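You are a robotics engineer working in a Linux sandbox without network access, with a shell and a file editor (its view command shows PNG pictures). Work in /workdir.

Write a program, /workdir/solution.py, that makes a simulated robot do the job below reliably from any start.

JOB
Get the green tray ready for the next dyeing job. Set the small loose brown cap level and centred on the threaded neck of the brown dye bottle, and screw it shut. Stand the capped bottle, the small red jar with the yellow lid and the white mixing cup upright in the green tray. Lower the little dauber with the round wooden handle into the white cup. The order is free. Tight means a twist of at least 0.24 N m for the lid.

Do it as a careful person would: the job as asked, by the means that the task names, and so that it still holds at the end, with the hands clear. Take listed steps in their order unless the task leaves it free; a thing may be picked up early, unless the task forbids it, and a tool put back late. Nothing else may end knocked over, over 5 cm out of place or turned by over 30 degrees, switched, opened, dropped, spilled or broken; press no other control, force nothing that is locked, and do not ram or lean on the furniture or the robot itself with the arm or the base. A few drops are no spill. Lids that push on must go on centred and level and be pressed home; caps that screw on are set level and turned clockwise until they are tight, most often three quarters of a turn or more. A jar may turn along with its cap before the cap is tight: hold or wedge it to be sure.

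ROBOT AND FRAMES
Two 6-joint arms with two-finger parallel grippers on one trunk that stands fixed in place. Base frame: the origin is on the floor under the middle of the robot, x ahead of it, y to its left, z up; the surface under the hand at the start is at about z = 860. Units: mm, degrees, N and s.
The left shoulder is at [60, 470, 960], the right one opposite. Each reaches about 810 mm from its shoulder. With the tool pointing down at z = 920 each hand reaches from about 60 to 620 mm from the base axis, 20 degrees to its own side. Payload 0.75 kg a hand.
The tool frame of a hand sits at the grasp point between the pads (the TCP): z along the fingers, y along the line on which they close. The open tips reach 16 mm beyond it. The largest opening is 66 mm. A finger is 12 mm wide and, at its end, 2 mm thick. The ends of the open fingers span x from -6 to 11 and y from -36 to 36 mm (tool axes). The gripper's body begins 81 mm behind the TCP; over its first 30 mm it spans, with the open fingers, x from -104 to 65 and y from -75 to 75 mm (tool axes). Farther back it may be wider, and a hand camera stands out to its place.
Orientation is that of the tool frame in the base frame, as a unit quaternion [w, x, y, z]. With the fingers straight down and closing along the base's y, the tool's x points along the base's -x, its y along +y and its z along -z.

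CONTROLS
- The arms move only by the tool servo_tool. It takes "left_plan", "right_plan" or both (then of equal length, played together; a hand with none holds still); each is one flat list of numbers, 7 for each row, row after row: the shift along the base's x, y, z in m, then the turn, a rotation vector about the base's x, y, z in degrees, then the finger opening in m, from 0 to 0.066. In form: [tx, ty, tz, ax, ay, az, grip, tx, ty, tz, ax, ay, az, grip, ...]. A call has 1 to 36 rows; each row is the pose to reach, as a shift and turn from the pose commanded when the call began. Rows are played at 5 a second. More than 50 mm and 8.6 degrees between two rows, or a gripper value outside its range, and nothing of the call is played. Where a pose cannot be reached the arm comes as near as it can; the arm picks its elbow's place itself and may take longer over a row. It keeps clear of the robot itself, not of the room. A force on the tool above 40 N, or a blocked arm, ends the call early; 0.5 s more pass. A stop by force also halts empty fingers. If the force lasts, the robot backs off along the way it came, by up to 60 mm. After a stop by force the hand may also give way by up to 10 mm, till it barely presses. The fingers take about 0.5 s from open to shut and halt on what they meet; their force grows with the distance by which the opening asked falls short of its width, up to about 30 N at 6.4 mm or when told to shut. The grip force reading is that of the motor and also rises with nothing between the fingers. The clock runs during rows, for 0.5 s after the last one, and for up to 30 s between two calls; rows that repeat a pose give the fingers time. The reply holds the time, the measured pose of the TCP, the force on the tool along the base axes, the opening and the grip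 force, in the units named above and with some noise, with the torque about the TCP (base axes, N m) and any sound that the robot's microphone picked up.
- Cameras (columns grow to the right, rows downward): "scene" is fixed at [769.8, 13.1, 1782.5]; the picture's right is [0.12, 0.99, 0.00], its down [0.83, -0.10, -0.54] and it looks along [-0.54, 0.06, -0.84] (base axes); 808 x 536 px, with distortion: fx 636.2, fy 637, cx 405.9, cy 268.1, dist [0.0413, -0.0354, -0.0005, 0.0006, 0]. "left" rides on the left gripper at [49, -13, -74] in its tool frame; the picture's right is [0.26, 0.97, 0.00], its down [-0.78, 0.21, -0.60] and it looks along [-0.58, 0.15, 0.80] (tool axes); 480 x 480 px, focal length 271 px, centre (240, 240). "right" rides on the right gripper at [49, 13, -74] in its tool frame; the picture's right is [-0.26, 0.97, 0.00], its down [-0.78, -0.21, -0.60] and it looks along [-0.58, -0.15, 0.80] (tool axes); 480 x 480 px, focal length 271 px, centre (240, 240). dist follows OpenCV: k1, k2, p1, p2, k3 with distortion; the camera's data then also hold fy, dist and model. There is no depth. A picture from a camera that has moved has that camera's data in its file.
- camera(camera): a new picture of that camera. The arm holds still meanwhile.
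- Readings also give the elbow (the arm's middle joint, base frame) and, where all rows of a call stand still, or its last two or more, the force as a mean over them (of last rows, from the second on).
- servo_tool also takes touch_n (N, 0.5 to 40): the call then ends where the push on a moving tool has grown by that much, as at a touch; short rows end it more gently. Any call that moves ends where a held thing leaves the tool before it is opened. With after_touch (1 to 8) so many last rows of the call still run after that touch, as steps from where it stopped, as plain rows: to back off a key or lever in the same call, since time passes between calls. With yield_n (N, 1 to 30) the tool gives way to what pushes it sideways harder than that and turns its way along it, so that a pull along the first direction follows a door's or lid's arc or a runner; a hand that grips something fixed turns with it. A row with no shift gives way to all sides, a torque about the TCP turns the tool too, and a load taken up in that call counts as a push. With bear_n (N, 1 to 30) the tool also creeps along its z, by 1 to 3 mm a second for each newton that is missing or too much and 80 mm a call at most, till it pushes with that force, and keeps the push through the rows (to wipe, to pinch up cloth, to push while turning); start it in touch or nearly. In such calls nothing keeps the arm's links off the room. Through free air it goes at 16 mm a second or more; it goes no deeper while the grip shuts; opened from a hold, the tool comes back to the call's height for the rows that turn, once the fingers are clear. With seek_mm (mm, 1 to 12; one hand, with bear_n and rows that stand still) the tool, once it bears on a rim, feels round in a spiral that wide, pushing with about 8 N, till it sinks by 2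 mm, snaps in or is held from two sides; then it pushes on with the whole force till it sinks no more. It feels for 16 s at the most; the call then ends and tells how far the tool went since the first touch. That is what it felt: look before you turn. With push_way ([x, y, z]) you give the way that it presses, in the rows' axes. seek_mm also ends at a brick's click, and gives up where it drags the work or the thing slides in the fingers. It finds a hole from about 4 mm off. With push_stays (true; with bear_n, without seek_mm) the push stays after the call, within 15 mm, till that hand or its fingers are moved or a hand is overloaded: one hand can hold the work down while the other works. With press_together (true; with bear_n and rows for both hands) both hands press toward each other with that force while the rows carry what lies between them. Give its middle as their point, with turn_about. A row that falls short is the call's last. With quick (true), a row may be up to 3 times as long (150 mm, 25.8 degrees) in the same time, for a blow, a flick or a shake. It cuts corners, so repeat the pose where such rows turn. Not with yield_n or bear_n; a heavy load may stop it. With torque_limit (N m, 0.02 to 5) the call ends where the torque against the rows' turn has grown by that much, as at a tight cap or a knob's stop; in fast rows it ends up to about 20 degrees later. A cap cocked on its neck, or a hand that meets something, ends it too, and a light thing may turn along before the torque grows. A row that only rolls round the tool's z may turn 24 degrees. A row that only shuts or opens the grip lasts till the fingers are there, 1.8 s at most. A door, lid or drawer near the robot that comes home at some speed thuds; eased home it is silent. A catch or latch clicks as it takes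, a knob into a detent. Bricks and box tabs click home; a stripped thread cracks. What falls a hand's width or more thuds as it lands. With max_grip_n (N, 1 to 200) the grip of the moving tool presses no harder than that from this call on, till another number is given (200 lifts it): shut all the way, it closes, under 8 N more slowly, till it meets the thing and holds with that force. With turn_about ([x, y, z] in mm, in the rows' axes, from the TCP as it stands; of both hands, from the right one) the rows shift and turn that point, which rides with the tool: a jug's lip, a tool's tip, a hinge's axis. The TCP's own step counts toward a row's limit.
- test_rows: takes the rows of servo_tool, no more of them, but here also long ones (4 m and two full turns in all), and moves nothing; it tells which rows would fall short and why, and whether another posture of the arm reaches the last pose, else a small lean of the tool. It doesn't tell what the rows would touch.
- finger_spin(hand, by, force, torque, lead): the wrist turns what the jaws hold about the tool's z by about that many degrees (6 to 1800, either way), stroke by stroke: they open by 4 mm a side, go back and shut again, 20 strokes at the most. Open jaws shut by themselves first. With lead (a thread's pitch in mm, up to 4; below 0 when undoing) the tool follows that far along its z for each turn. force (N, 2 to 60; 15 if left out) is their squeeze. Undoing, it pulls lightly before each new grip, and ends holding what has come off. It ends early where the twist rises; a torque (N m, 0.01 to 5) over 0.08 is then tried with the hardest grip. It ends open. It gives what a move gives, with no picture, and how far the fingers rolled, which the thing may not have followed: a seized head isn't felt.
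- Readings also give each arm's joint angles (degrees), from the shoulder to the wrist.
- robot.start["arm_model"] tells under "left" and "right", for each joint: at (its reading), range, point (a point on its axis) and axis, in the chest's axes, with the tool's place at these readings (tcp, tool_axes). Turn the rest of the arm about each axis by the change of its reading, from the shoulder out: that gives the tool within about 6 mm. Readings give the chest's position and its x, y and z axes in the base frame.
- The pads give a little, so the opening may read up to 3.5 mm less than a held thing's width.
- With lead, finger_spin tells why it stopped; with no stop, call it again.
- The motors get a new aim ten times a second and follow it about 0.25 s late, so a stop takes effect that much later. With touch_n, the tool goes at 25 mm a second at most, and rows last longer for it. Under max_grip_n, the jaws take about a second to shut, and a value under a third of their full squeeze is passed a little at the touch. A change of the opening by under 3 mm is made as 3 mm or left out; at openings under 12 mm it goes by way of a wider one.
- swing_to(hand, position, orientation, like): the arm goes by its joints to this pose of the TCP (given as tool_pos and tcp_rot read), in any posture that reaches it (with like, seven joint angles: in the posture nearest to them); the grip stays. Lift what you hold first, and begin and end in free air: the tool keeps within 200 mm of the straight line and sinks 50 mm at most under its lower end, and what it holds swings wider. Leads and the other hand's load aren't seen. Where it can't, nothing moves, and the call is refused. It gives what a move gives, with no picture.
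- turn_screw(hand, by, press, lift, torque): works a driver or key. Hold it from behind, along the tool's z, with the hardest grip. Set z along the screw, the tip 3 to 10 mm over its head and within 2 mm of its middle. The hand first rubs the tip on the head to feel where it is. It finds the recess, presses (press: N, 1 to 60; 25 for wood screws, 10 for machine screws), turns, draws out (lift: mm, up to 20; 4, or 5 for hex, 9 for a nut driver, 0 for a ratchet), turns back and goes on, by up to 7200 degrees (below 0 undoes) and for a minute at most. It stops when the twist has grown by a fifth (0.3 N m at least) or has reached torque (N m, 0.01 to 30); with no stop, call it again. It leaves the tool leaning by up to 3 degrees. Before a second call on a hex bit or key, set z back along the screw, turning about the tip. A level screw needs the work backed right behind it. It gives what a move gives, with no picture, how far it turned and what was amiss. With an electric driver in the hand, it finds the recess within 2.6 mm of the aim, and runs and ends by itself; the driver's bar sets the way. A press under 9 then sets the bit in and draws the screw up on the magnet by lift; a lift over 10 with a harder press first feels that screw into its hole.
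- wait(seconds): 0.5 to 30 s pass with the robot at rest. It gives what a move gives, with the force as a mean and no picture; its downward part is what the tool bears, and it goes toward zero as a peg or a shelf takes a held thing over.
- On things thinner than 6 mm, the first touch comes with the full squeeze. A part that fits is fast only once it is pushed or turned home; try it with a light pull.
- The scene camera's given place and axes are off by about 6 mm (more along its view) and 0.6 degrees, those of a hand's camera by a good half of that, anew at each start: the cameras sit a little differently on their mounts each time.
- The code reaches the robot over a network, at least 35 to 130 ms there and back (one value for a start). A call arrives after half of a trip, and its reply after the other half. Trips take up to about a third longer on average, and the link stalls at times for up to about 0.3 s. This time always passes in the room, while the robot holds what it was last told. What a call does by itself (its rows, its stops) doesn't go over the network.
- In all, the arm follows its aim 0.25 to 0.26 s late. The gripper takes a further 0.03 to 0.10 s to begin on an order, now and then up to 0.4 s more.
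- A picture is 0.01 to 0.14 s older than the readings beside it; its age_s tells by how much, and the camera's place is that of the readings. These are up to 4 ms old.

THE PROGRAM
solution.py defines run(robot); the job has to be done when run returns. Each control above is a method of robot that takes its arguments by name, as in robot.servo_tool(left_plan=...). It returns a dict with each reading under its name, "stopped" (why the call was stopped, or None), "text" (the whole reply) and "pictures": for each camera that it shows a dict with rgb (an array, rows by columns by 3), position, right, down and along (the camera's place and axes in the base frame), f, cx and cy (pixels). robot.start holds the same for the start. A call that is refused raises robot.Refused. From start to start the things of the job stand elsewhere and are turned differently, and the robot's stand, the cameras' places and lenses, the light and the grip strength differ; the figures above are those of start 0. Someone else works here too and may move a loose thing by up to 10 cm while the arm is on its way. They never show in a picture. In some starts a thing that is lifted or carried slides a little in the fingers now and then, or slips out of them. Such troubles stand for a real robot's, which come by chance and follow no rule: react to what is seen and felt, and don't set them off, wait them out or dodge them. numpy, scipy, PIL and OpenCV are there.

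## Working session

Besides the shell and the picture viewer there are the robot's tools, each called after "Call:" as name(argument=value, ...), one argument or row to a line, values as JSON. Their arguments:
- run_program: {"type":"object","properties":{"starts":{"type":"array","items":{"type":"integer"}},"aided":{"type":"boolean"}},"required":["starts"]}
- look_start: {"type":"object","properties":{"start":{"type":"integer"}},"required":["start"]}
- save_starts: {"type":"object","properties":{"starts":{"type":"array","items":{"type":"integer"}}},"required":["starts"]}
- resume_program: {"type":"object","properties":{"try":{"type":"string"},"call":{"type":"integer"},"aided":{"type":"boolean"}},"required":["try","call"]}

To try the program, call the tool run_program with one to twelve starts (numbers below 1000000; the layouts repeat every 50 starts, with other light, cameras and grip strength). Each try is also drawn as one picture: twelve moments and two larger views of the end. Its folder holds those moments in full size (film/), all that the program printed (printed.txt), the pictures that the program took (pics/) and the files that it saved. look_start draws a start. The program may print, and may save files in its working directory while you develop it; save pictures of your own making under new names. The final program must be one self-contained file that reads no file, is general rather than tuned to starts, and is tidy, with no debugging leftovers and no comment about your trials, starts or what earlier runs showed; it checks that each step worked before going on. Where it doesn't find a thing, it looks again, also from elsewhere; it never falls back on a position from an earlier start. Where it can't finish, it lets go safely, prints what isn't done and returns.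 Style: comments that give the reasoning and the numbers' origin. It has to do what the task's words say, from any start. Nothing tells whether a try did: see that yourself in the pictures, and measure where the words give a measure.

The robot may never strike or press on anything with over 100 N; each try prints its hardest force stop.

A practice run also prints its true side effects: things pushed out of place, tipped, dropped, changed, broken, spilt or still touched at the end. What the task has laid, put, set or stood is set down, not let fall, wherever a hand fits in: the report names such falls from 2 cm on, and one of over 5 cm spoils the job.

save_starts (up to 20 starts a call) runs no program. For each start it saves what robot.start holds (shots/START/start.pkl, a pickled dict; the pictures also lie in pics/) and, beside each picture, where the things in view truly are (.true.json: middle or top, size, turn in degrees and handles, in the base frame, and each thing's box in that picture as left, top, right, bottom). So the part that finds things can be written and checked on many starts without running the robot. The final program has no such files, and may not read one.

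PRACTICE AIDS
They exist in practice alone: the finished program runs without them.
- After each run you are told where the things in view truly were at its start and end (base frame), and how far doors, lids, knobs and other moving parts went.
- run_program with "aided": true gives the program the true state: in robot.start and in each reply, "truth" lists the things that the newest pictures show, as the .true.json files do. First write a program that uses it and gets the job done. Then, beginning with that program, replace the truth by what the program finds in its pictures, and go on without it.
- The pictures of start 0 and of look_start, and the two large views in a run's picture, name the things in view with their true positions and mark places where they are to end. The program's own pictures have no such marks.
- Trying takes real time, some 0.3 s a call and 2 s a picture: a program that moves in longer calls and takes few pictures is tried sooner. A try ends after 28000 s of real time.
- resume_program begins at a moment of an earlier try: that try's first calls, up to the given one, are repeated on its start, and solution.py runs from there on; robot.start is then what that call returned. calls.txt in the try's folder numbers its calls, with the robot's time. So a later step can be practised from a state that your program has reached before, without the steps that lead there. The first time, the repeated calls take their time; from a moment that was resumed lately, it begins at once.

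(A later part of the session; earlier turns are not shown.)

```bash
cd /workdir/dev; cat src/f_job.py
```

```text
from e_plan import *
# ------------------------------------------------------------------ the job

ABOVE_ALL = BENCH + 155     # an empty hand travels above the capped bottle (132 mm)


class Job:
    def __init__(self, robot):
        self.robot = robot
        self.arms = [Arm(robot, side) for side in ('left', 'right')]
        self.world = World(self.arms)
        self.planner = Planner(self.world)
        self.wood = np.array([180, 145, 115])   # a typical picture's wood, till the bench has been seen
        self.tight = False

    # Getting about.

    def above(self, arm, aim):
        for _ in range(2):
            lowest = carry(arm.pose_at(aim), hand(arm.opening))[:, 2].min()
            aim = arm.within_reach(aim + np.r_[UP * max(0, ABOVE_ALL - lowest), 0, 0])
        return aim

    def travel(self, arm, aim):
        arm.move(self.above(arm, arm.aim), self.above(arm, aim), aim, step=35)

    def park(self, *arms):
        """Takes hands back to their own side, out of the other's way and the scene camera's view."""
        for arm in arms:
            aim = np.r_[arm.shoulder[:2] + [240, 0], BENCH + 260, 0, 0]
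            if norm(arm.aim[:3] - aim[:3]) > 30:
                self.travel(arm, aim)

    def other(self, arm):
        return self.arms[arm is self.arms[0]]

    # Looking.

    def shoot(self, arm=None):
        """A picture by this arm's camera, or by the scene camera."""
        name = arm.side if arm else 'scene'
        view = View(self.robot.camera(camera=name)['pictures'][name], arm)
        view.place(np.r_[self.world.state[self.world.slots[name]], np.zeros(6)])
        view.mask_robot(self.arms)
        self.wood = view.take_colours(self.wood)
        return view

    def viewpoint(self, arm, target, height, tilt, roll):
        """An aim that has the target in the part of the picture above the fingers, or None."""
        for tilt in range(tilt, 66, 5):
            aim = np.r_[(target[:2] + arm.shoulder[:2]) / 2, BENCH + height, tilt, roll]
            for _ in range(8):
                camera = arm.pose_at(aim) @ arm.camera
                ray = camera[:3, :3] @ [0, -0.35, 1]
                hit = camera[:3, 3] + ray * (BENCH - camera[2, 3]) / min(ray[2], -0.2)
                aim[:2] += 0.5 * (target - hit)[:2]
            if arm.reaches(aim) and aim[0] < 620:   # tall machines stand farther back
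                return aim
        return None

    def survey(self, turn):
        """Finds everything, and calibrates both arms against the tray and their own fingers.

        The pictures are taken in varied postures, so that the joints' errors can
        be told apart, and from other places at each turn.
        """
        world = self.world
        self.park(*self.arms)
        for thing in [world.tray, *world.loose]:
            thing.stands = False
        views = [self.shoot()]
        world.find(views, world.tray)
        middle = world.place(world.tray) if world.tray.stands else np.array([430, 0, BENCH])
        middle = middle + min(turn, 1) * about_z(137.5 * turn) @ [40, 0, 0]
        for arm in self.arms:
            arm.opening = WIDE
            for back, out, height, tilt, roll in ((60, 250, 320, 0, 0), (60, 0, 320, 0, 0), (0, 0, 270, 0, 80),
                                                  (0, 0, 220, 20, 0), (0, 0, 270, 0, -80)):
                aim = self.viewpoint(arm, middle + [-back, out * np.sign(arm.shoulder[1]), 0], height, tilt, roll)
                if aim is not None:
                    arm.move(aim, step=35)
                    views.append(self.shoot(arm))
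            self.park(arm)
        if not world.tray.stands:
            world.find(views, world.tray)
        # Before calibration the tray may appear 60 mm off in a hand's picture.
        sightings = [world.sight_tray(view, 60) for view in views if world.tray.stands]
        sightings = [sighting for sighting in sightings if sighting.score > 0.15]
        if {sighting.view.arm for sighting in sightings} < set(self.arms) | {None}:
            raise Trouble('the tray is not seen by every camera')
        world.fit(sightings, (12, 6, 3), final=False)
        sightings = [Sighting(sighting.view, world.tray) for sighting in sightings]
        sightings += [Sighting(view, world.fingers[view.name]) for view in views if view.arm]
        world.fit(sightings, (10, 6, 3, 2), final=False)
        for view in views:
            view.mask_robot(self.arms)
        for thing in world.loose:
            world.find(views, thing)
        sightings += [sighting for view, thing in product(views, world.standing())
                      if (sighting := world.sight(view, thing)).score > SURE]
        world.fit(sightings)
        world.map_clutter(views)

    def look(self, arm, thing, measure=True):
        """Makes sure that a thing stands where it is thought to, and measures its place anew."""
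        view = self.shoot(arm)
        sighting = self.world.sight(view, thing, half=7 if measure else 4)
        if sighting.score < SURE - 0.08:
            raise Trouble(f'the {thing.name} is not seen where it should be')
        if measure:
            self.shift(thing, self.world.place(thing))
            self.world.fit([sighting])
        return view

    def look_at_load(self, arm):
        self.feel_load(arm)
        view = self.shoot(arm)
        self.world.find_load(view, arm.hold)
        return view

    def feel_load(self, arm):
        if not arm.holds():
            raise Trouble(f'the fingers are {arm.width:.0f} mm apart: they do not hold the {arm.hold.thing.name}')

    def check(self, view):
        """Makes sure, by a hand's picture and the scene camera, that nothing has been moved."""
        world, views = self.world, [view, self.shoot()]
        for each, arm in product(views, self.arms):
            if arm.hold:
                each.blank(carry(arm.pose, carry(arm.hold.mount, arm.hold.thing.corners) - arm.hold.mount[:3, 3] + arm.hold.foot))
        for thing in world.standing():
            sightings = [world.sight(view, thing) for view in views]
            if any(s.share > 0.9 for s in sightings) and all(s.score < SURE - 0.1 for s in sightings):
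                raise Trouble(f'the {thing.name} is no longer where it was')
        best = max((world.sight_tray(view, 36) for view in views), key=lambda sighting: sighting.score)
        if best.share > 0.5 and (best.score < 0.15 or norm(best.shift) > 8):
            raise Trouble('the tray is no longer where it was')

    def shift(self, thing, place):
        """Notes a thing's new place, and that of what rides in or on it."""
        change = place - self.world.place(thing)
        for each in self.planner.with_partner(thing):
            self.world.put(each, self.world.place(each) + change)

    # Taking and setting down.

    def take(self, hold, roll):
        """Closes in on a thing in two steps, looking at each, since it may be moved meanwhile."""
        arm, thing, world = hold.arm, hold.thing, self.world
        arm.opening = hold.grasp.opening
        self.travel(arm, hold.approach(world.place(thing), roll)[0])
        self.check(self.look(arm, thing))
        arm.settle(hold.approach(world.place(thing), roll)[1], aside=2.5, height=4)
        self.look(arm, thing, measure=False)
        arm.settle(hold.aim(world.place(thing), roll))
        arm.grip(0)
        arm.hold = hold
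        self.feel_load(arm)

    def back_off(self, arm):
        start, back = arm.aim, np.r_[25 * UP - 70 * arm.pose[:3, 2], 0, 0]
        arm.move(*[arm.within_reach(start + share * back) for share in (0.5, 1)], step=15)

    def let_go(self, arm):
        hold, arm.hold = arm.hold, None
        arm.grip(hold.grasp.opening)
        self.back_off(arm)

    def lift(self, hold, roll):
        """Notes that the thing, with what rides on it, has left its place; returns the riders' offsets."""
        world = self.world
        load = {each: world.place(each) - world.place(hold.thing) for each in self.planner.with_partner(hold.thing)}
        hold.trail = [(world.place(hold.thing), roll)]
        for each in load:
            each.stands = False
        world.pick_up(hold)
        return load

    def carry_to(self, hold, foot, roll):
        """One leg of a carry. If the thing has slid down, the hand first rises to make up for it."""
        arm, aim = hold.arm, hold.arm.within_reach(hold.aim(foot, roll))
        if arm.aim[2] < aim[2] - 6:
            arm.move(arm.within_reach(np.r_[arm.aim[:2], aim[2], arm.aim[3:]]), step=12)
        arm.move(aim, step=20)
        hold.trail.append((foot, roll))

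    def set_down(self, hold, place, roll):
        """Lowers the load by feel and returns where its foot is."""
        arm, aim = hold.arm, hold.aim(place, roll)
        if arm.aim[2] > aim[2] + 24:
            arm.settle(arm.within_reach(np.r_[aim[:2], arm.aim[2], aim[3:]]), aside=2.5, height=5)
            arm.move(aim + [0, 0, 12, 0, 0], step=12)
        arm.lower(aim - [0, 0, 12, 0, 0])
        return np.r_[carry(arm.pose, hold.foot)[:2], place[2]]

    def bring(self, move):
        hold, arm = move.hold, move.hold.arm
        self.park(self.other(arm))
        self.take(hold, move.rolls[0])
        load = self.lift(hold, move.rolls[0])
        # In short legs: each makes up for the arm's changing sag and for any slide in the fingers.
        for foot, roll in [(carry(arm.pose_at(aim), hold.foot), aim[4]) for aim in move.path[:1] + between(move.path, 70)]:
            self.carry_to(hold, foot, roll)
            view = self.look_at_load(arm)
        self.check(view)
        foot = self.set_down(hold, move.place, move.rolls[1])
        for each, offset in load.items():
            self.world.put(each, foot + offset)
        self.let_go(arm)
        self.look(arm, hold.thing)

    def recover(self):
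        """After trouble: takes any load back the way it came, sets it down, and frees both hands."""
        for arm in sorted(self.arms, key=lambda arm: not (arm.hold and arm.hold.thing is self.world.cap)):
            hold = arm.hold
            if hold and arm.holds() and not hold.thing.stands:
                home, *trail = hold.trail
                for foot, roll in trail[::-1]:
                    self.carry_to(hold, foot, roll)
                self.set_down(hold, *home)
            if hold:
                self.let_go(arm)
            elif arm.aim[2] < ABOVE_ALL - 30:
                self.back_off(arm)

    # The cap.

    def screw(self, plan):
        world, hold = self.world, plan.turner
        turner, steadier, bottle = hold.arm, plan.steadier.arm, world.bottle
        # At this roll the turning hand's camera, its lowest part, is farthest from the other hand.
        middle = (turner.heading(world.place(bottle)) - steadier.heading(world.place(bottle)) + 360) % 360 - 180
        self.park(steadier)
        self.take(hold, plan.roll)
        self.lift(hold, plan.roll)
        self.carry_to(hold, hold.trail[0][0] + UP * 160, plan.roll)
        self.carry_to(hold, world.place(bottle) + [0, 170 * np.sign(turner.shoulder[1]), 160], 0)
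        self.take(plan.steadier, 0)
        self.seat(hold, middle)
        self.tighten(hold)
        self.let_go(turner)
        self.look(turner, world.cap)
        self.park(turner)
        self.let_go(steadier)
        self.look(steadier, bottle)

    def find_neck(self, hold, middle):
        """Measures the neck and the cap in the same pictures, from three sides, so most errors cancel."""
        world, arm, views = self.world, hold.arm, []
        for roll in (middle + 90, middle, middle - 90):
            self.carry_to(hold, world.place(world.bottle) + UP * (NECK_TOP + 60), roll)
            views.append(self.look_at_load(arm))
        sightings = [world.sight(view, world.bottle) for view in views]
        if max(sighting.score for sighting in sightings) < SURE - 0.05:
            raise Trouble('the bottle is not seen under the cap')
        shift = np.average([sighting.shift for sighting in sightings], 0, [sighting.score for sighting in sightings])
        world.assume(world.neck, np.r_[world.place(world.bottle), 0, 0, 0] + shift, [3, 3, 1.5, 0, 0, 0])
        world.fit([Sighting(view, world.neck) for view in views], (4, 3, 2, 1.5))
        return world.place(world.neck) + UP * NECK_TOP

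    def seat(self, hold, middle):
        arm, world = hold.arm, self.world
        for _ in range(4):
            mouth = self.find_neck(hold, middle)
            aim = hold.aim(mouth, middle - 90)
            arm.move(aim + [0, 0, 12, 0, 0], step=12)
            arm.settle(aim + [0, 0, 4, 0, 0], aside=0.5, height=1.5)
            arm.lower(aim - [0, 0, 14, 0, 0], step=3)
            if arm.aim[2] < aim[2] - 6:
                world.put(world.cap, carry(arm.pose, hold.foot))
                return
            arm.move(aim + [0, 0, 12, 0, 0], step=6)
        raise Trouble('the cap does not go onto the neck')

    def tighten(self, hold):
        arm = hold.arm
        for _ in range(4):
            start = arm.aim[4]
            arm.roll(180, step=6, pitch=4, torque_limit=0.35)
            if arm.stopped:
                self.tight = True
                return
            arm.grip(40)
            arm.roll(start - arm.aim[4])
            arm.grip(0)
        raise Trouble('the cap does not get tight')

    # The whole of it.

    def undone(self):
        world = self.world
        return [thing for thing in (world.jar, world.cup, world.dauber, world.cap, world.bottle) if not (
            thing.stands and (world.seated(thing) and (thing is world.dauber or self.tight) if world.host(thing)
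                              else world.over_tray(world.place(thing), -20)))]

    def next_step(self):
        """The first step that is easy, in the order that leaves the hands most room; else the easiest."""
        world, planner, undone, steps = self.world, self.planner, self.undone(), []
        for thing in undone:
            if not thing.stands or world.host(thing) and not world.host(thing).stands:
                raise Trouble(f'the {(world.host(thing) if thing.stands else thing).name} is not found')
            if thing is world.cap:
                step = planner.capping()
            elif thing is world.dauber:
                step = world.cup not in undone and planner.route(thing, [world.seat(thing)])
            else:
                step = (thing is not world.bottle or world.cap not in undone) and planner.route(thing, planner.berths(thing))
            if step:
                if isinstance(step, Capping) or step.cost < 15:
                    return step
                steps.append(step)
        if not steps:
            raise Trouble('no hand has room to go on')
        return min(steps, key=lambda step: step.cost)

    def work(self):
        for _ in range(16):
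            if not self.undone():
                return
            step = self.next_step()
            if isinstance(step, Capping):
                self.screw(step)
            else:
                self.bring(step)


def run(robot):
    job = Job(robot)
    for turn in range(4):
        try:
            job.recover()
            job.survey(turn)
            job.work()
            job.park(*job.arms)
            break
        except Trouble as trouble:
            print(trouble)
    print('undone:', [thing.name for thing in job.undone()])
```

```bash
cd /workdir/dev; cat src/e_plan.py
```

```text
from d_world import *
# ----------------------------------------------------------------- planning

# How each thing is taken: the TCP's height over its foot and distance from its
# axis, the opening to come with, the width read in the grip, the steepest tilt.
# The cup is wider than the hand opens, so its wall is pinched. The cap is taken
# high, so that the finger tips end above its rim.
Grasp = namedtuple('Grasp', 'height aside opening width steepest')
GRASPS = {
    'cap': Grasp(19, 0, 46, 28.5, 30),
    'dauber': Grasp(63, 0, 32, 20, 36),
    'cup': Grasp(62, 33, 22, 3.5, 48),
    'jar': Grasp(33, 0, WIDE, 49.5, 60),
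    'bottle': Grasp(70, 0, WIDE, 48, 60),
}
STEADY_TILT = 78    # the hand that steadies the bottle lies this flat, under the other one

# Taking a thing to a place: the rolls at both ends and the aims in between.
Move = namedtuple('Move', 'cost hold place rolls path')
Capping = namedtuple('Capping', 'turner roll steadier')


class Hold:
    """One way for one arm to hold a thing upright."""

    def __init__(self, arm, thing, tilt, side=1):
        self.arm, self.thing, self.tilt, self.grasp = arm, thing, tilt, GRASPS[thing.name]
        upright = about_y(tilt - 180)
        self.mount = frame(upright @ [0, side * self.grasp.aside, -self.grasp.height], upright)
        self.foot = self.mount[:3, 3]   # in the tool's frame; measured anew while it is carried
        self.score = np.inf             # how well its edges fitted then
        self.trail = []                 # the way it came: places of its foot, and rolls

    def aim(self, foot, roll):
        """The aim that has the thing's foot here. The heading moves with it, hence the rounds."""
        aim = np.r_[foot, self.tilt, roll]
        for _ in range(3):
            aim[:3] += foot - carry(self.arm.pose_at(aim), self.foot)
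        return aim

    def approach(self, foot, roll):
        """Three aims: where the camera sees the thing best, the tips just short of it, the grasp."""
        aim = self.aim(foot, roll)
        back = np.r_[25 * UP - 70 * self.arm.pose_at(aim)[:3, 2], 0, 0]
        return [self.arm.within_reach(aim + share * back) for share in (1, 0.5)] + [aim]


def crowding(gap):
    """The cost of passing this close to something: the hand is placed to about 3 mm."""
    return np.inf if gap < 3 else max(0, (20 - gap) / 6) ** 2


def strain(arm, aim):
    """The cost of a posture: a stretched arm has more friction, a straight wrist is singular."""
    if not arm.reaches(aim):
        return np.inf
    return max(0, (norm(arm.wrist_at(aim)) - 510) / 20) ** 2 + 4 * (abs(arm.joints_at(aim)[4]) < 12)


class Planner:
    def __init__(self, world):
        self.world = world

    def with_partner(self, thing):
        """The thing and what goes in or on it, or what it goes in or on."""
        world = self.world
        return [thing] + [other for other in world.loose if world.host(other) is thing and world.seated(other)]

    def stance(self, hold, foot, skip):
        """The cost of the hand's best roll at a place, and that roll."""
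        arm, points, options = hold.arm, hand(hold.grasp.opening), []
        # A tilted hand can't roll: its fingers would close askew.
        for roll in range(-90, 91, 15) if hold.tilt == 0 else [0]:
            cost = strain(arm, hold.aim(foot, roll)) + abs(roll) / 60
            if cost < min(options, default=[np.inf])[0]:
                cost += crowding(min(self.world.clearance(carry(arm.pose_at(aim), points), skip)
                                     for aim in hold.approach(foot, roll)))
            options.append((cost, roll))
        return min(options)

    def path(self, hold, start, end, skip):
        """The lowest way to carry the thing clear of everything, straight or by one bend."""
        arm = hold.arm
        points = np.vstack([hand(hold.grasp.width), carry(hold.mount, hold.thing.corners[::3])])
        across = np.r_[np.cross(UP, (end - start)[:3]), 0, 0] / max(norm((end - start)[:2]), 1)
        for lift in (12, 27, 42, 48, 60, 78, 90, 99, 114, 132, 156):
            ends = [np.r_[aim[:2], max(start[2], end[2]) + lift, aim[3:]] for aim in (start, end)]
            if not all(map(arm.reaches, ends)):
                return None
            for bend in (0, 50, -50, 100, -100, 150, -150):
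                path = [ends[0], (ends[0] + ends[1]) / 2 + bend * across, ends[1]]
                if arm.reaches(path[1]) and path[1][0] > self.world.front + 45 and all(
                        self.world.clearance(carry(arm.pose_at(aim), points), skip) > 16 for aim in between(path, 15)):
                    return path
        return None

    def move(self, thing, place, start=None):
        """The best way for one hand to take a thing to a place, or None."""
        world, grasp, options = self.world, GRASPS[thing.name], []
        start = world.place(thing) if start is None else start
        skip = self.with_partner(thing)
        entered = [world.host(thing)] if world.seated(thing, place) else []
        for arm, tilt, side in product(world.arms, range(0, grasp.steepest + 1, 6), (1, -1)[:1 + (grasp.aside > 0)]):
            hold = Hold(arm, thing, tilt, side)
            if arm.reaches(hold.aim(start, 0)) and arm.reaches(hold.aim(place, 0)):
                costs, rolls = zip(self.stance(hold, start, skip), self.stance(hold, place, skip + entered))
                options.append(Move(sum(costs) + tilt / 12, hold, place, rolls, None))
        for option in sorted(options, key=lambda option: option.cost):
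            if option.cost < np.inf:
                ends = list(map(option.hold.aim, (start, place), option.rolls))
                if path := self.path(option.hold, *ends, skip):
                    return option._replace(cost=option.cost + (path[0] - ends[0])[2] / 20, path=path)
        return None

    def spots(self, thing):
        """Bare places between the arms with room around them for a hand."""
        places = at_height(grid(np.arange(self.world.front + 65, 560, 20), np.arange(-300, 301, 20)), BENCH)
        ring = lathe((thing.bulk[0][0], 0))[::4]
        return [place for place in places if not self.world.over_tray(place)
                and self.world.clearance(ring + place, self.with_partner(thing)) > 35]

    def route(self, thing, places):
        """The first move towards the best of these places, by way of a spot both hands reach if need be."""
        moves = [(move.cost + 2 * rank, rank, move) for rank, place in enumerate(places)
                 if (move := self.move(thing, place))]
        if moves:
            return min(moves)[2]
        start = self.world.place(thing)

        def detour(spot):
            return max(norm((spot - arm.shoulder)[:2]) for arm in self.world.arms) + norm(spot - start) / 4
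        for spot in sorted(self.spots(thing), key=detour)[:40]:
            if (move := self.move(thing, spot)) and any(self.move(thing, place, spot) for place in places):
                return move
        return None

    def berths(self, thing):
        """Free places in the tray, best first: cup to the right, jar in the middle, bottle to the left."""
        world = self.world
        pose = world.pose(world.tray)
        left = np.sign(pose[1, 1])
        order = {'cup': (-76, 0, 76), 'jar': (2, 80, -80), 'bottle': (80, 2, -80)}[thing.name]
        places = [carry(pose, np.array([0, left * along, TRAY_FLOOR])) for along in order]
        return [place for place in places
                if world.clearance(thing.corners + place, self.with_partner(thing)) > 6]

    def capping_at(self, turner, station):
        """With the bottle at this station: the cost, and how the two hands would take cap and bottle."""
        world, bottle, cap = self.world, self.world.bottle, self.world.cap
        steadier = Hold(next(arm for arm in world.arms if arm is not turner), bottle, STEADY_TILT)
        cost = self.stance(steadier, station, [bottle, cap])[0]
        was, world.state[bottle.slot[:3]] = world.place(bottle), station
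        taking, roll = self.stance(Hold(turner, cap, 0), world.place(cap), [cap])
        world.state[bottle.slot[:3]] = was
        return cost, taking, Capping(Hold(turner, cap, 0), roll, steadier)

    def capping(self):
        """How to cap the bottle, or else the next move that makes it possible, or None.

        The turning hand points straight down; beyond 470 mm from its shoulder
        it places too coarsely for the neck.
        """
        world, bottle, cap = self.world, self.world.bottle, self.world.cap
        here, options = world.place(bottle), []
        for turner, station in product(world.arms, [here] + self.spots(bottle)):
            far = norm((station - turner.shoulder)[:2])
            if not 280 < far < (480 if station is here else 465):
                continue
            cost, taking, plan = self.capping_at(turner, station)
            # Moving either thing first costs as much as a cramped hand.
            cost += min(taking, 14) + max(0, far - 420) / 30 + (station is not here) * (8 + norm(station - here) / 50)
            options.append((cost, len(options), station, taking, plan))
        for cost, _, station, taking, plan in sorted(options)[:60]:
            if cost == np.inf:
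                break
            if station is not here:
                move = self.route(bottle, [station])
            elif taking < 14 or world.seated(cap):
                return plan
            else:
                move = self.handover(plan.turner)
            if move:
                return move
        return None

    def handover(self, hold):
        """A move that brings the cap to where the turning hand can take it."""
        start = self.world.place(hold.thing)
        for spot in sorted(self.spots(hold.thing), key=lambda spot: norm(spot - start)):
            if self.stance(hold, spot, [hold.thing])[0] < 4 and (move := self.move(hold.thing, spot)):
                return move
        return None
```

```bash
cd /workdir/dev; cat src/b_shape.py src/c_see.py
```

```text
from a_arm import *
# ------------------------------------------------------- shapes and colours

def lathe(*rings):
    """Points on rings of (radius, height) around the z axis."""
    turn = np.linspace(0, 2 * np.pi, 40, endpoint=False)
    return np.vstack([np.c_[r * np.cos(turn), r * np.sin(turn), np.full(40, z)] for r, z in rings])


def rounded_box(*rings):
    """Points on rectangles of (half width, half length, height) with 6 mm corners."""
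    corner = lathe((6, 0))
    return np.vstack([corner + np.sign(corner + 1e-9) * [a - 6, b - 6, 0] + z * UP for a, b, z in rings])


def block(low, high):
    """Points through a box, at most 25 mm apart."""
    ticks = [np.linspace(a, b, int((b - a) // 25) + 2) for a, b in zip(low, high)]
    return np.stack(np.meshgrid(*ticks), -1).reshape(-1, 3)


def fingers(opening, corners):
    """Both fingers in the tool frame, from one's corners (y counted from its pad)."""
    return [(corners + [0, opening / 2, 0]) * [1, side, 1] for side in (-1, 1)]


# All sizes are measured in the cameras' pictures. A finger is a wedge: its last
# 36 mm serve to calibrate the camera, and its whole bulk hides part of the room.
FINGER_END = np.array([[-1.3, 0, 16], [8.8, 0, 16], [8.8, 1.7, 16], [-1.3, 1.7, 16],
                       [-13.7, 3.4, -20], [14, 2, -20], [15.9, 18, -20], [-13.7, 18, -20]])
FINGER_BULK = np.array([[-3, -1, 17], [10, -1, 17], [10, 3, 17], [-3, 3, 17],
                        [-30, 5, -62], [22, 3, -62], [26, 40, -62], [-30, 40, -62.0]])

# For keeping clear: points along a finger, and the body (task sheet), camera and wrist.
FINGER = np.vstack([np.linspace(FINGER_END[:4], FINGER_END[4:], 4),
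                    np.linspace(FINGER_END[4:], FINGER_BULK[4:], 4)]).reshape(-1, 3)
BODY = np.vstack([block((-104, -75, -111), (65, 75, -81)), block((35, -35, -81), (70, 35, -62)),
                  block((-45, -45, -230), (45, 45, -135))])


def hand(opening):
    return np.vstack([BODY, *fingers(opening, FINGER)])


# A thing is a stack of convex parts, each with the colours it may show. Parts
# without colours are mere lines, on a rim or on clear glass: they hide nothing.
COLLAR = [(lathe((14.9, 111.2), (14.9, 112)), ()), (lathe((12.4, 112.8)), ())]
SHAPES = {
    'tray': [(rounded_box((61.2, 126.5, 0), (64.8, 129.2, 25)), ('green',))],
    'cup': [(lathe((27.8, 0), (36, 75)), ('white',)), (lathe((33.5, 75.1)), ())],
    'jar': [(lathe((23.8, 0), (25.8, 4), (25.8, 43), (24.2, 49.3)), ('red', 'paper')),
            (lathe((25.2, 49.3), (25.2, 56.3), (21.6, 60)), ('yellow',))],
    'bottle': [(lathe((24.3, 2), (24.3, 18.4)), ('dye',)),
               (lathe((26.3, 18.4), (26.3, 71.6)), ('paper', 'dye')),
               (lathe((26.3, 71.6), (26.3, 85.2)), ('brown', 'dye', 'glass')),
               *COLLAR],
    'dauber': [(lathe((18.3, 0), (18.3, 16.3)), ('felt',)),
               (lathe((10.8, 16.3), (10.8, 66.3), (7.2, 70)), ('beech',))],
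    'cap': [(lathe((14.9, 0), (14.9, 15.5)), ('brown',)), (lathe((14.7, 15.6)), ('plum',))],
    'neck': COLLAR,
}

# Of the dauber in the cup only the top of the handle shows.
KNOB = [(lathe((10.8, 52), (10.8, 66.3), (7.2, 70)), ('beech',))]
CUP_FLOOR = 7.0     # thickness of the cup's floor
TRAY_FLOOR = 3.0
TRAY_INSIDE = np.array([57.0, 122.0])   # half width and half length
NECK_TOP = 128.0
CAP_SHUT = 116.0    # height of the cap's rim on the shut bottle

# Colours are taken relative to the bench's wood, which cancels exposure and
# cast: log brightness, log red/green, log green/blue. Each material lies near a
# line from its lit to its shaded colour; the last entry is the scatter about it.
COLOURS = {
    'bench': ((0.25, -0.02, -0.04), (-0.6, 0.06, 0.1), (0.15, 0.035, 0.045)),
    'white': ((0.6, -0.22, -0.22), (-0.4, -0.12, -0.1), (0.15, 0.05, 0.05)),
    'paper': ((0.45, -0.15, -0.14), (-0.4, -0.07, -0.05), (0.15, 0.04, 0.045)),
    'red': ((-0.1, 0.4, 0.0), (-1.7, 1.3, 0.6), (0.3, 0.18, 0.25)),
    'yellow': ((0.5, -0.12, -0.08), (-0.8, 0.17, 1.35), (0.13, 0.06, 0.12)),
    'felt': ((-0.4, -0.02, -0.1), (-1.4, 0.17, 0.08), (0.15, 0.06, 0.07)),
    'beech': ((0.3, 0.03, 0.02), (-1.2, 0.27, 0.95), (0.15, 0.045, 0.1)),
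    'brown': ((-0.8, 0.26, 0.25), (-1.8, 0.48, 0.9), (0.2, 0.07, 0.16)),
    'plum': ((0.2, -0.03, -0.19), (-0.9, 0.4, 0.13), (0.15, 0.05, 0.06)),
    'dye': ((-0.6, 0.04, 0.12), (-1.5, 0.08, 0.35), (0.2, 0.06, 0.1)),
    'glass': ((-0.3, -0.03, -0.02), (-1.0, 0.02, 0.1), (0.15, 0.05, 0.07)),
}
from b_shape import *
# ----------------------------------------------------------------- pictures

def sample(image, pixels):
    """Bilinear samples at an (n, 2) or (n, m, 2) array of pixels."""
    if pixels.size == 0:
        return np.zeros(pixels.shape[:-1] + image.shape[2:])
    values = cv2.remap(image, np.float32(pixels if pixels.ndim == 3 else pixels[None]), None,
                       cv2.INTER_LINEAR, borderMode=cv2.BORDER_REPLICATE)
    return values if pixels.ndim == 3 else values[0]


def at_height(places, z):
    return np.c_[places, np.full(len(places), z)]


class View:
    """One picture, with the readings that say where it was taken."""

    def __init__(self, picture, arm):
        self.arm, self.name = arm, arm.side if arm else 'scene'
        self.given = camera_frame(picture)
        self.focal = np.array([picture['f'], picture.get('fy', picture['f'])])
        self.centre = np.array([picture['cx'], picture['cy']]) - 0.5   # to pixel indices
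        self.dist = picture.get('dist')
        if arm:
            self.joints, self.width = arm.joints, arm.width
            self.read = self.given @ inv(arm.camera)
        self.place(np.zeros(24))
        self.rgb = np.float32(picture['rgb'])
        # Blur mixes light, not grey levels: edges lie true only with the gamma undone.
        self.light = cv2.GaussianBlur(255 * (self.rgb / 255) ** 2.2, (0, 0), 0.6)
        red, green, blue = cv2.split(self.rgb)
        self.tints = {'green': np.float32((green > 1.2 * red + 10) & (green > 1.15 * blue))}
        self.colour = None
        self.inner = np.pad(np.ones(np.subtract(red.shape, 8), np.float32), 4)
        self.clear = self.inner

    def place(self, errors):
        """Sets where tool and camera truly are, from the errors of mount (6), arm (12) and this shot (6)."""
        self.shot = errors[18:].copy()
        if self.arm:
            self.tool = self.arm.truly(self.joints, self.read, errors[6:18]) @ nudge(self.shot)
            self.camera = self.tool @ self.arm.camera @ nudge(errors)
        else:
            self.camera = self.given @ nudge(errors) @ nudge(self.shot)

    def mask_robot(self, arms):
        """Marks what is hidden: by a hand camera's own fingers, or by both arms for the scene camera."""
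        self.clear = self.inner.copy()
        for corners in fingers(self.width, FINGER_BULK) if self.arm else []:
            self.blank(carry(self.tool, corners))
        for arm in [] if self.arm else arms:
            link = block((-45, -45, -45), (45, 45, 45))
            self.blank(carry(arm.pose, hand(arm.width)))
            for end in (arm.shoulder, carry(arm.pose, -arm.links[2] * UP)):
                self.blank(np.vstack([link + arm.elbow, link + end]))

    def blank(self, points):
        points = points[self.depth(points) > 10]
        if len(points):
            cv2.fillConvexPoly(self.clear, cv2.convexHull(np.int32(self.pixels(points))), 0)

    def depth(self, points):
        return (points - self.camera[:3, 3]) @ self.camera[:3, 2]

    def pixels(self, points):
        seen = (points - self.camera[:3, 3]) @ self.camera[:3, :3]
        flat = np.clip(seen[..., :2] / np.maximum(seen[..., 2:], 1.0), -20, 20)
        if self.dist is not None:
            k1, k2, p1, p2, _ = self.dist
            spread = np.minimum(np.sum(flat * flat, -1, keepdims=True), 1.0)
            skew = np.array([p2, p1])
            flat = flat * (1 + spread * (k1 + spread * k2) + 2 * (flat @ skew)[..., None]) + spread * skew
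        return flat * self.focal + self.centre

    def take_colours(self, otherwise):
        """Relates all colours to the wood in view (or to the given one) and returns that."""
        pixels = self.pixels(at_height(grid(np.arange(300, 640, 12), np.arange(-450, 450, 12)), BENCH))
        wood = sample(self.rgb, pixels)[sample(self.clear, pixels) > 0.9]
        wood = wood[(wood[:, 0] > wood[:, 1]) & (wood[:, 1] > wood[:, 2]) & (wood[:, 0] > 90)]
        wood = np.median(wood, 0) if len(wood) > 40 else otherwise
        logs = np.log((cv2.GaussianBlur(self.rgb, (0, 0), 0.7) + 10) / np.float32(wood + 10))
        self.colour = cv2.transform(logs, np.array([[1 / 3, 1 / 3, 1 / 3], [1, -1, 0], [0, 1, -1]]))
        return wood

    def likeness(self, name):
        lit, shaded, scatter = np.float32(COLOURS[name])
        way, off = (shaded - lit) / scatter, (self.colour - lit) / scatter
        off -= np.clip(off @ way / (way @ way), 0, 1)[..., None] * way
        return np.exp(-0.25 * np.einsum('ijk,ijk->ij', off, off))

    def tint(self, *names):
        """For each pixel, 0 to 1: is it one of these materials rather than bench or anything else?"""
        if 'bench' not in self.tints:
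            self.tints['bench'] = self.likeness('bench')
        for name in set(names) - set(self.tints):
            likeness = self.likeness(name)
            self.tints[name] = likeness / (likeness + self.tints['bench'] + 0.05)
        if names not in self.tints:
            self.tints[names] = np.max([self.tints[name] for name in names], 0)
        return self.tints[names]

    def hull(self, points):
        """The outline of a convex part: evenly spread points on it and their outward normals."""
        pixels = self.pixels(points)
        corners = cv2.convexHull(np.float32(pixels), returnPoints=False)[:, 0]
        after = np.roll(corners, -1)
        sides = pixels[after] - pixels[corners]
        lengths = norm(sides, axis=1) + 1e-9
        ends = np.cumsum(lengths)
        along = np.linspace(0, ends[-1], int(np.clip(ends[-1] / 2.5, 12, 200)), endpoint=False)
        k = np.searchsorted(ends, along, 'right')
        back = ((ends[k] - along) / lengths[k])[:, None]
        samples = points[corners[k]] * back + points[after[k]] * (1 - back)
        return samples, sides[k, ::-1] * [1, -1] / lengths[k, None]

    def outside(self, points, hulls):
        """Which points are clear of all these outlines, by more than the blur?"""
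        pixels, clear = self.pixels(points), np.ones(len(points), bool)
        for rim, normals in hulls:
            clear &= (pixels @ normals.T - np.sum(self.pixels(rim) * normals, 1)).max(1) > 1.5
        return clear

    def outline(self, parts, pose):
        """A thing's edges (points, normals) and, part by part, points on its coloured faces.

        Of stacked parts, those nearer to the camera's height hide the others.
        """
        height = carry(inv(pose), self.camera[:3, 3])[2]
        hulls, edges, faces = [], [], []
        for corners, colours in sorted(parts, key=lambda part: abs(part[0][:, 2].mean() - height)):
            corners = carry(pose, corners)
            rim, normals = self.hull(corners)
            shown = self.outside(rim, hulls)
            edges.append((rim[shown], normals[shown]))
            if colours:
                few = rim[::len(rim) // 12]
                face = np.vstack([few + share * (corners.mean(0) - few) for share in (0.15, 0.35, 0.6)])
                faces.append((face[self.outside(face, hulls)], colours))
                hulls.append((rim, normals))
        return *map(np.vstack, zip(*edges)), faces

    def colour_score(self, parts, pose, shifts):
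        """For each shift: how much better the thing's colours fill its outline than surround it.

        Also returns the share of it that is in the clear.
        """
        def mean_tint(points, colours):
            pixels = self.pixels(points + shifts[:, None])
            clear = sample(self.clear, pixels)
            return np.sum(sample(self.tint(*colours), pixels) * clear, 1), clear.sum(1)
        faces = self.outline(parts, pose)[2]
        total = weight = seen = 0
        for points, colours in faces:
            tint, count = mean_tint(points, colours)
            # Once a few points of a part show, it counts as much as any other part.
            total, weight, seen = total + tint / (count + 2), weight + count / (count + 2), seen + count
        rim = self.hull(carry(pose, np.vstack([corners for corners, colours in parts if colours])))[0]
        rim = rim[::len(rim) // 12]
        away = rim - rim.mean(0)
        tint, count = mean_tint(rim + 8 * away / norm(away, axis=1)[:, None],
                                sorted({name for _, colours in faces for name in colours}))
        return total / (weight + 1e-6) - 0.7 * tint / (count + 1), seen / sum(len(p) for p, _ in faces)

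    def edge_score(self, points, normals, shifts, blur=1):
        """For each shift: how much more the picture changes across these edges than along them."""
        pixels = self.pixels(points + shifts[:, None])

        def change(way):
            step = norm(sample(self.rgb, pixels + blur * way) - sample(self.rgb, pixels - blur * way), axis=2)
            return step / (step + 15)   # 15 grey levels, well over the grain, count as half an edge
        return np.sum(change(normals) - change(normals[:, ::-1] * [1, -1]), 1) / max(len(points), 1)

    def edges(self, pixels, normals, reach, green):
        """The best edge within reach of each pixel, along its normal, and whether there is one."""
        steps = np.arange(-reach - 1, reach + 1.1, 0.5)
        line = pixels[:, None] + steps[:, None] * normals[:, None]
        if green:
            # Only where the green ends, not at the rim's highlights.
            colour = sample(self.rgb, line) @ [-1, 1, 0]
            within, beyond = (sample(self.tint('green'), line[:, 1:-1] + k * normals[:, None]) for k in (-2.5, 2.5))
            slope = (colour[:, :-2] - colour[:, 2:]) * within * (1 - beyond)
        else:
            colour = sample(self.light, line)
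            slope = norm(colour[:, :-2] - colour[:, 2:], axis=2)
        best = np.argmax(slope[:, 1:-1] * np.exp(-0.5 * (steps[2:-2] / reach) ** 2), 1)
        before, peak, behind = (slope[np.arange(len(best)), best + k] for k in range(3))
        offset = steps[2:-2][best] + 0.25 * (before - behind) / np.minimum(before + behind - 2 * peak, -1e-6)
        return pixels + offset[:, None] * normals, (peak >= np.maximum(before, behind)) & (peak > 5)
```

```bash
cd /workdir/dev; cat src/d_world.py
```

```text
from c_see import *
from collections import namedtuple
from itertools import product
# ------------------------------------------------------ the model of the room

# A thing seen in a view: shift from where it was expected, score, share of it in the clear.
Sighting = namedtuple('Sighting', 'view thing shift score share', defaults=(np.zeros(6), 1.0, 1.0))
SURE = 0.3      # a thing scores 0.35 to 0.65 where it is, and bare bench or tray under 0.15


class Thing:
    def __init__(self, name, slot):
        self.name, self.slot, self.parts = name, slot, SHAPES.get(name)
        self.stands = False     # its place on the bench is known
        self.mount = None       # in a hand: the frame on the tool that its place counts from
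        if self.parts:
            self.corners = np.vstack([corners for corners, _ in self.parts])
            self.bulk = [(norm(corners[:, :2], axis=1).max(), corners[:, 2].max()) for corners, _ in self.parts]


class World:
    """What is known of the robot's errors and the things' places, with its uncertainty."""

    # One standard deviation of each error. Camera mounts: task sheet. Joints, the
    # arm's foot, and what differs from shot to shot: measured with the hand cameras.
    HAND = [3.5] * 3 + [0.4] * 3 + [1.0, 0.6, 0.6, 3.0, 1.5, 4.0] + [3.0] * 3 + [0.3] * 3
    SCENE = [7, 7, 12] + [0.7] * 3 + [0.01] * 12
    SHOT = np.array([0.6] * 3 + [0.08] * 3)
    CORNER, CELL, CELLS = np.array([100, -700]), 5, (140, 280)  # the map of the bench, in mm

    def __init__(self, arms):
        self.arms = arms
        self.slots = {name: np.arange(18) + 18 * k for k, name in enumerate(('left', 'right', 'scene'))}
        names = [*SHAPES, 'left fingers', 'right fingers']
        things = [Thing(name, np.arange(6) + 54 + 6 * k) for k, name in enumerate(names)]
        self.tray, self.cup, self.jar, self.bottle, self.dauber, self.cap, self.neck = things[:-2]
        self.loose = things[1:-3]
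        self.fingers = dict(zip(('left', 'right'), things[-2:]))
        for thing in self.fingers.values():
            thing.mount = np.eye(4)
        spread = np.r_[self.HAND, self.HAND, self.SCENE, np.full(6 * len(things), 0.25)]
        self.state, self.covariance = np.zeros(len(spread)), np.diag(spread ** 2)
        self.prior = self.state.copy()   # the state before the pictures now being fitted
        self.room = None                 # for each cell of the map, the distance to clutter
        self.front = None                # x of the bench's front edge

    # Where things are.

    def place(self, thing):
        """The middle of its foot."""
        return self.state[thing.slot[:3]]

    def pose(self, thing, view=None, values=None):
        pose = nudge(self.state[thing.slot] if values is None else values)
        return pose if thing.mount is None else view.tool @ thing.mount @ pose

    def assume(self, thing, values, spread):
        """Forgets where a thing was and takes these values, give or take spread."""
        self.state[thing.slot] = self.prior[thing.slot] = values
        self.covariance[thing.slot] = self.covariance[:, thing.slot] = 0
        self.covariance[thing.slot, thing.slot] = np.maximum(spread, 0.01) ** 2

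    def put(self, thing, place, spread=5.0, yaw=0.0):
        """Stands a thing upright. Only the cap's height is open: it rides on a thread."""
        self.assume(thing, [*place, 0, 0, yaw], [spread, spread, 3 * (place[2] > BENCH + 100),
                                                0, 0, spread / 2 * (thing is self.tray)])
        thing.stands, thing.mount = True, None

    def standing(self):
        return [thing for thing in self.loose if thing.stands]

    def over_tray(self, places, margin=0.0):
        local = carry(inv(self.pose(self.tray)), places)[..., :2]
        return np.all(abs(local) < TRAY_INSIDE + margin, -1)

    def on_floor(self, place):
        """The point of the bench or of the tray's floor under a place."""
        return np.r_[place[:2], BENCH + TRAY_FLOOR * self.over_tray(np.r_[place[:2], BENCH])]

    def host(self, thing):
        """What the dauber goes into, or the cap onto."""
        return {self.dauber: self.cup, self.cap: self.bottle}.get(thing)

    def seat(self, thing):
        return self.place(self.host(thing)) + UP * (CAP_SHUT if thing is self.cap else CUP_FLOOR)

    def seated(self, thing, place=None):
        host = self.host(thing)
        if host is None or not host.stands or place is None and not thing.stands:
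            return False
        return norm((self.place(thing) if place is None else place) - self.seat(thing)) < 16

    def parts(self, thing, place):
        return KNOB if thing is self.dauber and self.seated(thing, place) else thing.parts

    # What is in the way.

    def map_clutter(self, views):
        """Whatever most views show as neither wood, tray nor a thing of the job is clutter."""
        cells = at_height(self.CORNER + self.CELL * grid(*map(np.arange, self.CELLS)), BENCH).reshape(*self.CELLS, 3)
        seen = wood = 0
        for view in views:
            for thing in self.standing():
                view.blank(thing.corners + self.place(thing))
            pixels = view.pixels(cells)
            clear = sample(view.clear, pixels) * (view.depth(cells) > 30)
            seen, wood = seen + clear, wood + clear * (sample(view.likeness('bench'), pixels) > 0.15)
        free = cv2.medianBlur(np.uint8((wood >= 0.55 * seen - 0.1) | self.over_tray(cells, 16)), 3)
        # The bench begins with the first row that is all wood; short of it there is nothing to hit.
        first = np.argmax(wood.sum(1) > 0.85 * seen.sum(1))
        free[:first + 2] = 1
        self.front = cells[first, 0, 0]
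        self.room = self.CELL * cv2.distanceTransform(free, cv2.DIST_L2, 5)

    def clearance(self, points, skip=()):
        """How far these points stay from clutter, the tray's walls and the standing things.

        Clutter within reach is flat tins, taken as 30 mm high.
        """
        height = points[:, 2] - BENCH
        room = sample(self.room, (points[:, 1::-1] - self.CORNER[::-1]) / self.CELL)
        local = abs(carry(inv(self.pose(self.tray)), points)[:, :2]) - TRAY_INSIDE - 4
        gaps = [np.maximum(room, height - 30), np.maximum(abs(local.max(1)) - 4, height - 25)]
        for thing in self.standing():
            if thing not in skip:
                off = points - self.place(thing)
                aside = norm(off[:, :2], axis=1)
                gaps += [np.maximum(aside - radius, off[:, 2] - top) for radius, top in thing.bulk]
        return np.min(gaps)

    # Finding things in pictures.

    def screens(self, view, thing, place):
        """Outlines of the other things that stand between the camera and this place."""
        hulls = []
        for other in self.standing():
            there = self.place(other)
            if other is thing or view.depth(there) < 30 or thing.mount is not None:
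                continue
            nearer = norm((there - view.camera[:3, 3])[:2]) < norm((place - view.camera[:3, 3])[:2])
            if thing is self.tray or nearer and norm((there - place)[:2]) > 25:
                hulls.append(view.hull(other.corners + there))
        return hulls

    def sight(self, view, thing, values=None, half=7.0):
        """Looks for a thing within half mm of where it is expected."""
        values = self.state[thing.slot] if values is None else values
        pose, place, parts = nudge(values), values[:3], self.parts(thing, values[:3])
        unseen = Sighting(view, thing, score=0.0, share=0.0)
        if view.depth(carry(pose, thing.corners)).min() < 15:
            return unseen
        points, normals, _ = view.outline(parts, pose)
        shown = view.outside(points, self.screens(view, thing, place))
        shown &= sample(view.clear, view.pixels(points)) > 0.9
        if shown.mean() < 0.4:
            return unseen
        pixel = norm(place - view.camera[:3, 3]) / view.focal[0]   # in mm
        shifts = at_height(square(half, max(0.8 * pixel, half / 12)), 0)
        edges = np.maximum(0, view.edge_score(points[shown], normals[shown], shifts, np.clip(0.7 / pixel, 1, 2)))
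        colours = np.maximum(0, view.colour_score(parts, pose, shifts)[0])
        best = np.argmax(edges * colours ** 0.3)    # edges tell the place more sharply
        return Sighting(view, thing, np.r_[shifts[best], 0, 0, 0], np.sqrt(edges * colours)[best], shown.mean())

    def find_load(self, view, hold):
        """Measures how a thing sits in the fingers; it may have slid down or swung about the pads.

        Colours are no help this close, in the hand's shadow: edges alone decide.
        """
        thing, options = hold.thing, []
        last, pads = self.state[thing.slot], -hold.mount[:3, 3] @ hold.mount[:3, :3]
        shifts = at_height(square(6, 0.75), 0)[:, [0, 2, 1]]
        moves = shifts @ (view.tool @ hold.mount)[:3, :3].T
        for drop, swing in [(0, 0), *product((0, 12, 24), range(-18, 19, 3))]:
            values = np.r_[pads + about_y(swing) @ (last[:3] - pads - drop * UP), last[3:] + [0, swing, 0]]
            points, normals, _ = view.outline(thing.parts, self.pose(thing, view, values))
            shown = sample(view.clear, view.pixels(points)) > 0.9
            scores = view.edge_score(points[shown], normals[shown], moves, 2) * min(1, shown.sum() / 60)
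            # A large change has to be borne out better than a small one.
            scores -= 0.002 * (norm(values[:3] + shifts - last[:3], axis=1) + abs(swing))
            options.append((scores.max(), values + np.r_[shifts[scores.argmax()], 0, 0, 0]))
            if len(options) == 1 and scores[len(shifts) // 2] > 0.8 * hold.score:
                break
        hold.score, values = max(options, key=lambda option: option[0])
        give = hold.grasp.aside / 10    # a pinched wall can also tip sideways
        self.assume(thing, values, [2, 0.3 + give, 2, 0.5 + give, 2, 0])
        self.fit([Sighting(view, thing)], (5, 3, 2), final=False)
        # The same sight over and over must not wear into the calibration.
        self.prior[thing.slot] = self.state[thing.slot]
        self.state = self.prior.copy()
        hold.foot = carry(hold.mount, self.place(thing))

    def pick_up(self, hold):
        """From now on the thing's place counts from the hand. The cup hangs by its taper, 5 degrees askew."""
        thing = hold.thing
        pads = -hold.mount[:3, 3] @ hold.mount[:3, :3]
        lean = np.array([0, 0, 0, 5 * pads[1] / max(hold.grasp.aside, 1), 0, 0])
        self.assume(thing, lean + np.r_[pads - carry(nudge(lean), pads), 0, 0, 0], np.ones(6))
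        thing.stands, thing.mount = False, hold.mount

    def sight_tray(self, view, half):
        """Looks for the tray's outline: green just inside it and none just outside."""
        points, normals, _ = view.outline(self.tray.parts, self.pose(self.tray))
        shown = view.outside(points, self.screens(view, self.tray, self.place(self.tray)))
        shifts = at_height(square(half, half / 12), 0)
        pixels = view.pixels(points + shifts[:, None])
        within, beyond = (sample(view.tint('green'), pixels + k * normals) for k in (-4, 4))
        clear = shown * sample(view.clear, pixels)
        # Where part of the outline is hidden many shifts fit; the smallest is taken.
        scores = np.mean(clear * (within - beyond), 1) - 0.02 * norm(shifts, axis=1) / half
        best = np.argmax(scores)
        return Sighting(view, self.tray, np.r_[shifts[best], 0, 0, 0], scores[best], clear[best].mean())

    def candidates(self, views, thing):
        """The few places on the bench where a thing's colours fit best."""
        step, yaws = (14, np.arange(-90, 90, 10)) if thing is self.tray else (6, [0])
        tile = at_height(square(7 * step, step), 0)
        places, scores = [np.zeros((1, 6))], [[-1.0]]
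        for centre in grid(np.arange(160, 720, 15 * step), np.arange(-540, 600, 15 * step)):
            near = [view for view in views if view.depth(np.r_[centre, BENCH + 130]) > 20
                    and np.all(abs(view.pixels(np.r_[centre, BENCH + 30]) - view.centre) < view.centre + 150)]
            for yaw in yaws if near else []:
                pose = nudge([*centre, BENCH, 0, 0, yaw])
                score, share = np.transpose([view.colour_score(thing.parts, pose, tile) for view in near], (1, 0, 2))
                places.append(tile @ np.eye(3, 6) + [*centre, BENCH, 0, 0, yaw])
                scores.append(np.sum(score * share ** 2, 0) / (np.sum(share ** 2, 0) + 0.5))
        places, scores, found = np.vstack(places), np.concatenate(scores), []
        for _ in range(5):
            found.append(places[np.argmax(scores)])
            scores[norm(places[:, :2] - found[-1][:2], axis=1) < 25] = -1
        return found

    def find(self, views, thing):
        """Searches the whole bench, and the thing's seat; edges decide among the candidates."""
        options = self.candidates(views, thing)
        if thing is not self.tray:
            options = [np.r_[self.on_floor(values), 0, 0, 0] for values in options
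                       if all(norm((values[:3] - self.place(other))[:2]) > 30 for other in self.standing())]
        if self.host(thing) and self.host(thing).stands:
            options.append(np.r_[self.seat(thing), 0, 0, 0])
        best = SURE
        self.scores = []
        for values in options:
            sightings = [self.sight(view, thing, values, 10) for view in views]
            scores, shares = np.transpose([(sighting.score, sighting.share) for sighting in sightings])
            score = scores @ shares / max(shares.sum(), 0.7)
            self.scores.append(score)
            if score > best:
                best, values = score, values + np.average([s.shift for s in sightings], 0, scores * shares)
                self.put(thing, values[:3], 20 if thing is self.tray else 10, values[5])

    def match(self, view, thing, values, reach):
        """Pairs outline points, in the thing's own frame, with edges in the picture."""
        pose = self.pose(thing, view, values)
        if thing.parts:
            points, normals, _ = view.outline(self.parts(thing, pose[:3, 3]), pose)
            wanted, mask = view.outside(points, self.screens(view, thing, pose[:3, 3])), view.clear
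        else:
            points, normals = map(np.vstack, zip(*[view.hull(carry(pose, corners))
                                                   for corners in fingers(view.width, FINGER_END)]))
            wanted, mask = carry(inv(pose), points)[:, 2] > -19, view.inner
        found, good = view.edges(view.pixels(points), normals, reach, thing is self.tray)
        good &= wanted & (sample(mask, found) > 0.9)
        return carry(inv(pose), points[good]), normals[good], found[good]

    def fit(self, sightings, reaches=(3, 2, 1.5), final=True):
        """Fits all errors and places to the edges of the things sighted (Gauss-Newton).

        Edges are sought within each reach (pixels) in turn. Unless final, the
        same pictures may be fitted again with more sightings.
        """
        views = list(dict.fromkeys(sighting.view for sighting in sightings))
        size = len(self.state)
        slots = {view: np.r_[self.slots[view.name], size + 6 * k + np.arange(6)] for k, view in enumerate(views)}
        start = np.r_[self.prior, np.zeros(6 * len(views))]
        state = np.concatenate([self.state] + [view.shot for view in views])
        known = np.diag(np.r_[np.zeros(size), np.tile(self.SHOT ** -2, len(views))])
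        known[:size, :size] = inv(self.covariance)
        for turn, reach in enumerate(reaches):
            matches = []
            for view, thing, shift, *_ in sightings:
                view.place(state[slots[view]])
                matches.append((view, thing, *self.match(view, thing, state[thing.slot] + shift * (turn == 0), reach)))
            for step in range(3):
                normal, pull = known.copy(), known @ (start - state)
                for view, thing, points, normals, found in matches:
                    def miss(values):
                        view.place(values[:24])
                        pixels = view.pixels(carry(self.pose(thing, view, values[24:]), points))
                        return np.sum((pixels - found) * normals, 1)
                    used = np.r_[slots[view], thing.slot]
                    now = miss(state[used])
                    slopes = np.array([miss(state[used] + change) - now for change in 0.01 * np.eye(30)]) / 0.01
                    # Stray edges lose their weight, except while the shifts are still being taken up.
                    stray = 0.3 * reach * (10 if turn == step == 0 else 1)
                    weight = 1 / (1 + (now / stray) ** 2) / (0.75 * reach) ** 2
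                    normal[np.ix_(used, used)] += slopes * weight @ slopes.T
                    pull[used] -= slopes * weight @ now
                state += np.linalg.solve(normal, pull)
        self.state = state[:size]
        if final:
            self.prior, self.covariance = self.state.copy(), inv(normal)[:size, :size]
            for arm in self.arms:
                arm.errors = self.state[self.slots[arm.side][6:]]
        for view in views:
            view.place(state[slots[view]])
        self.matches = matches
```

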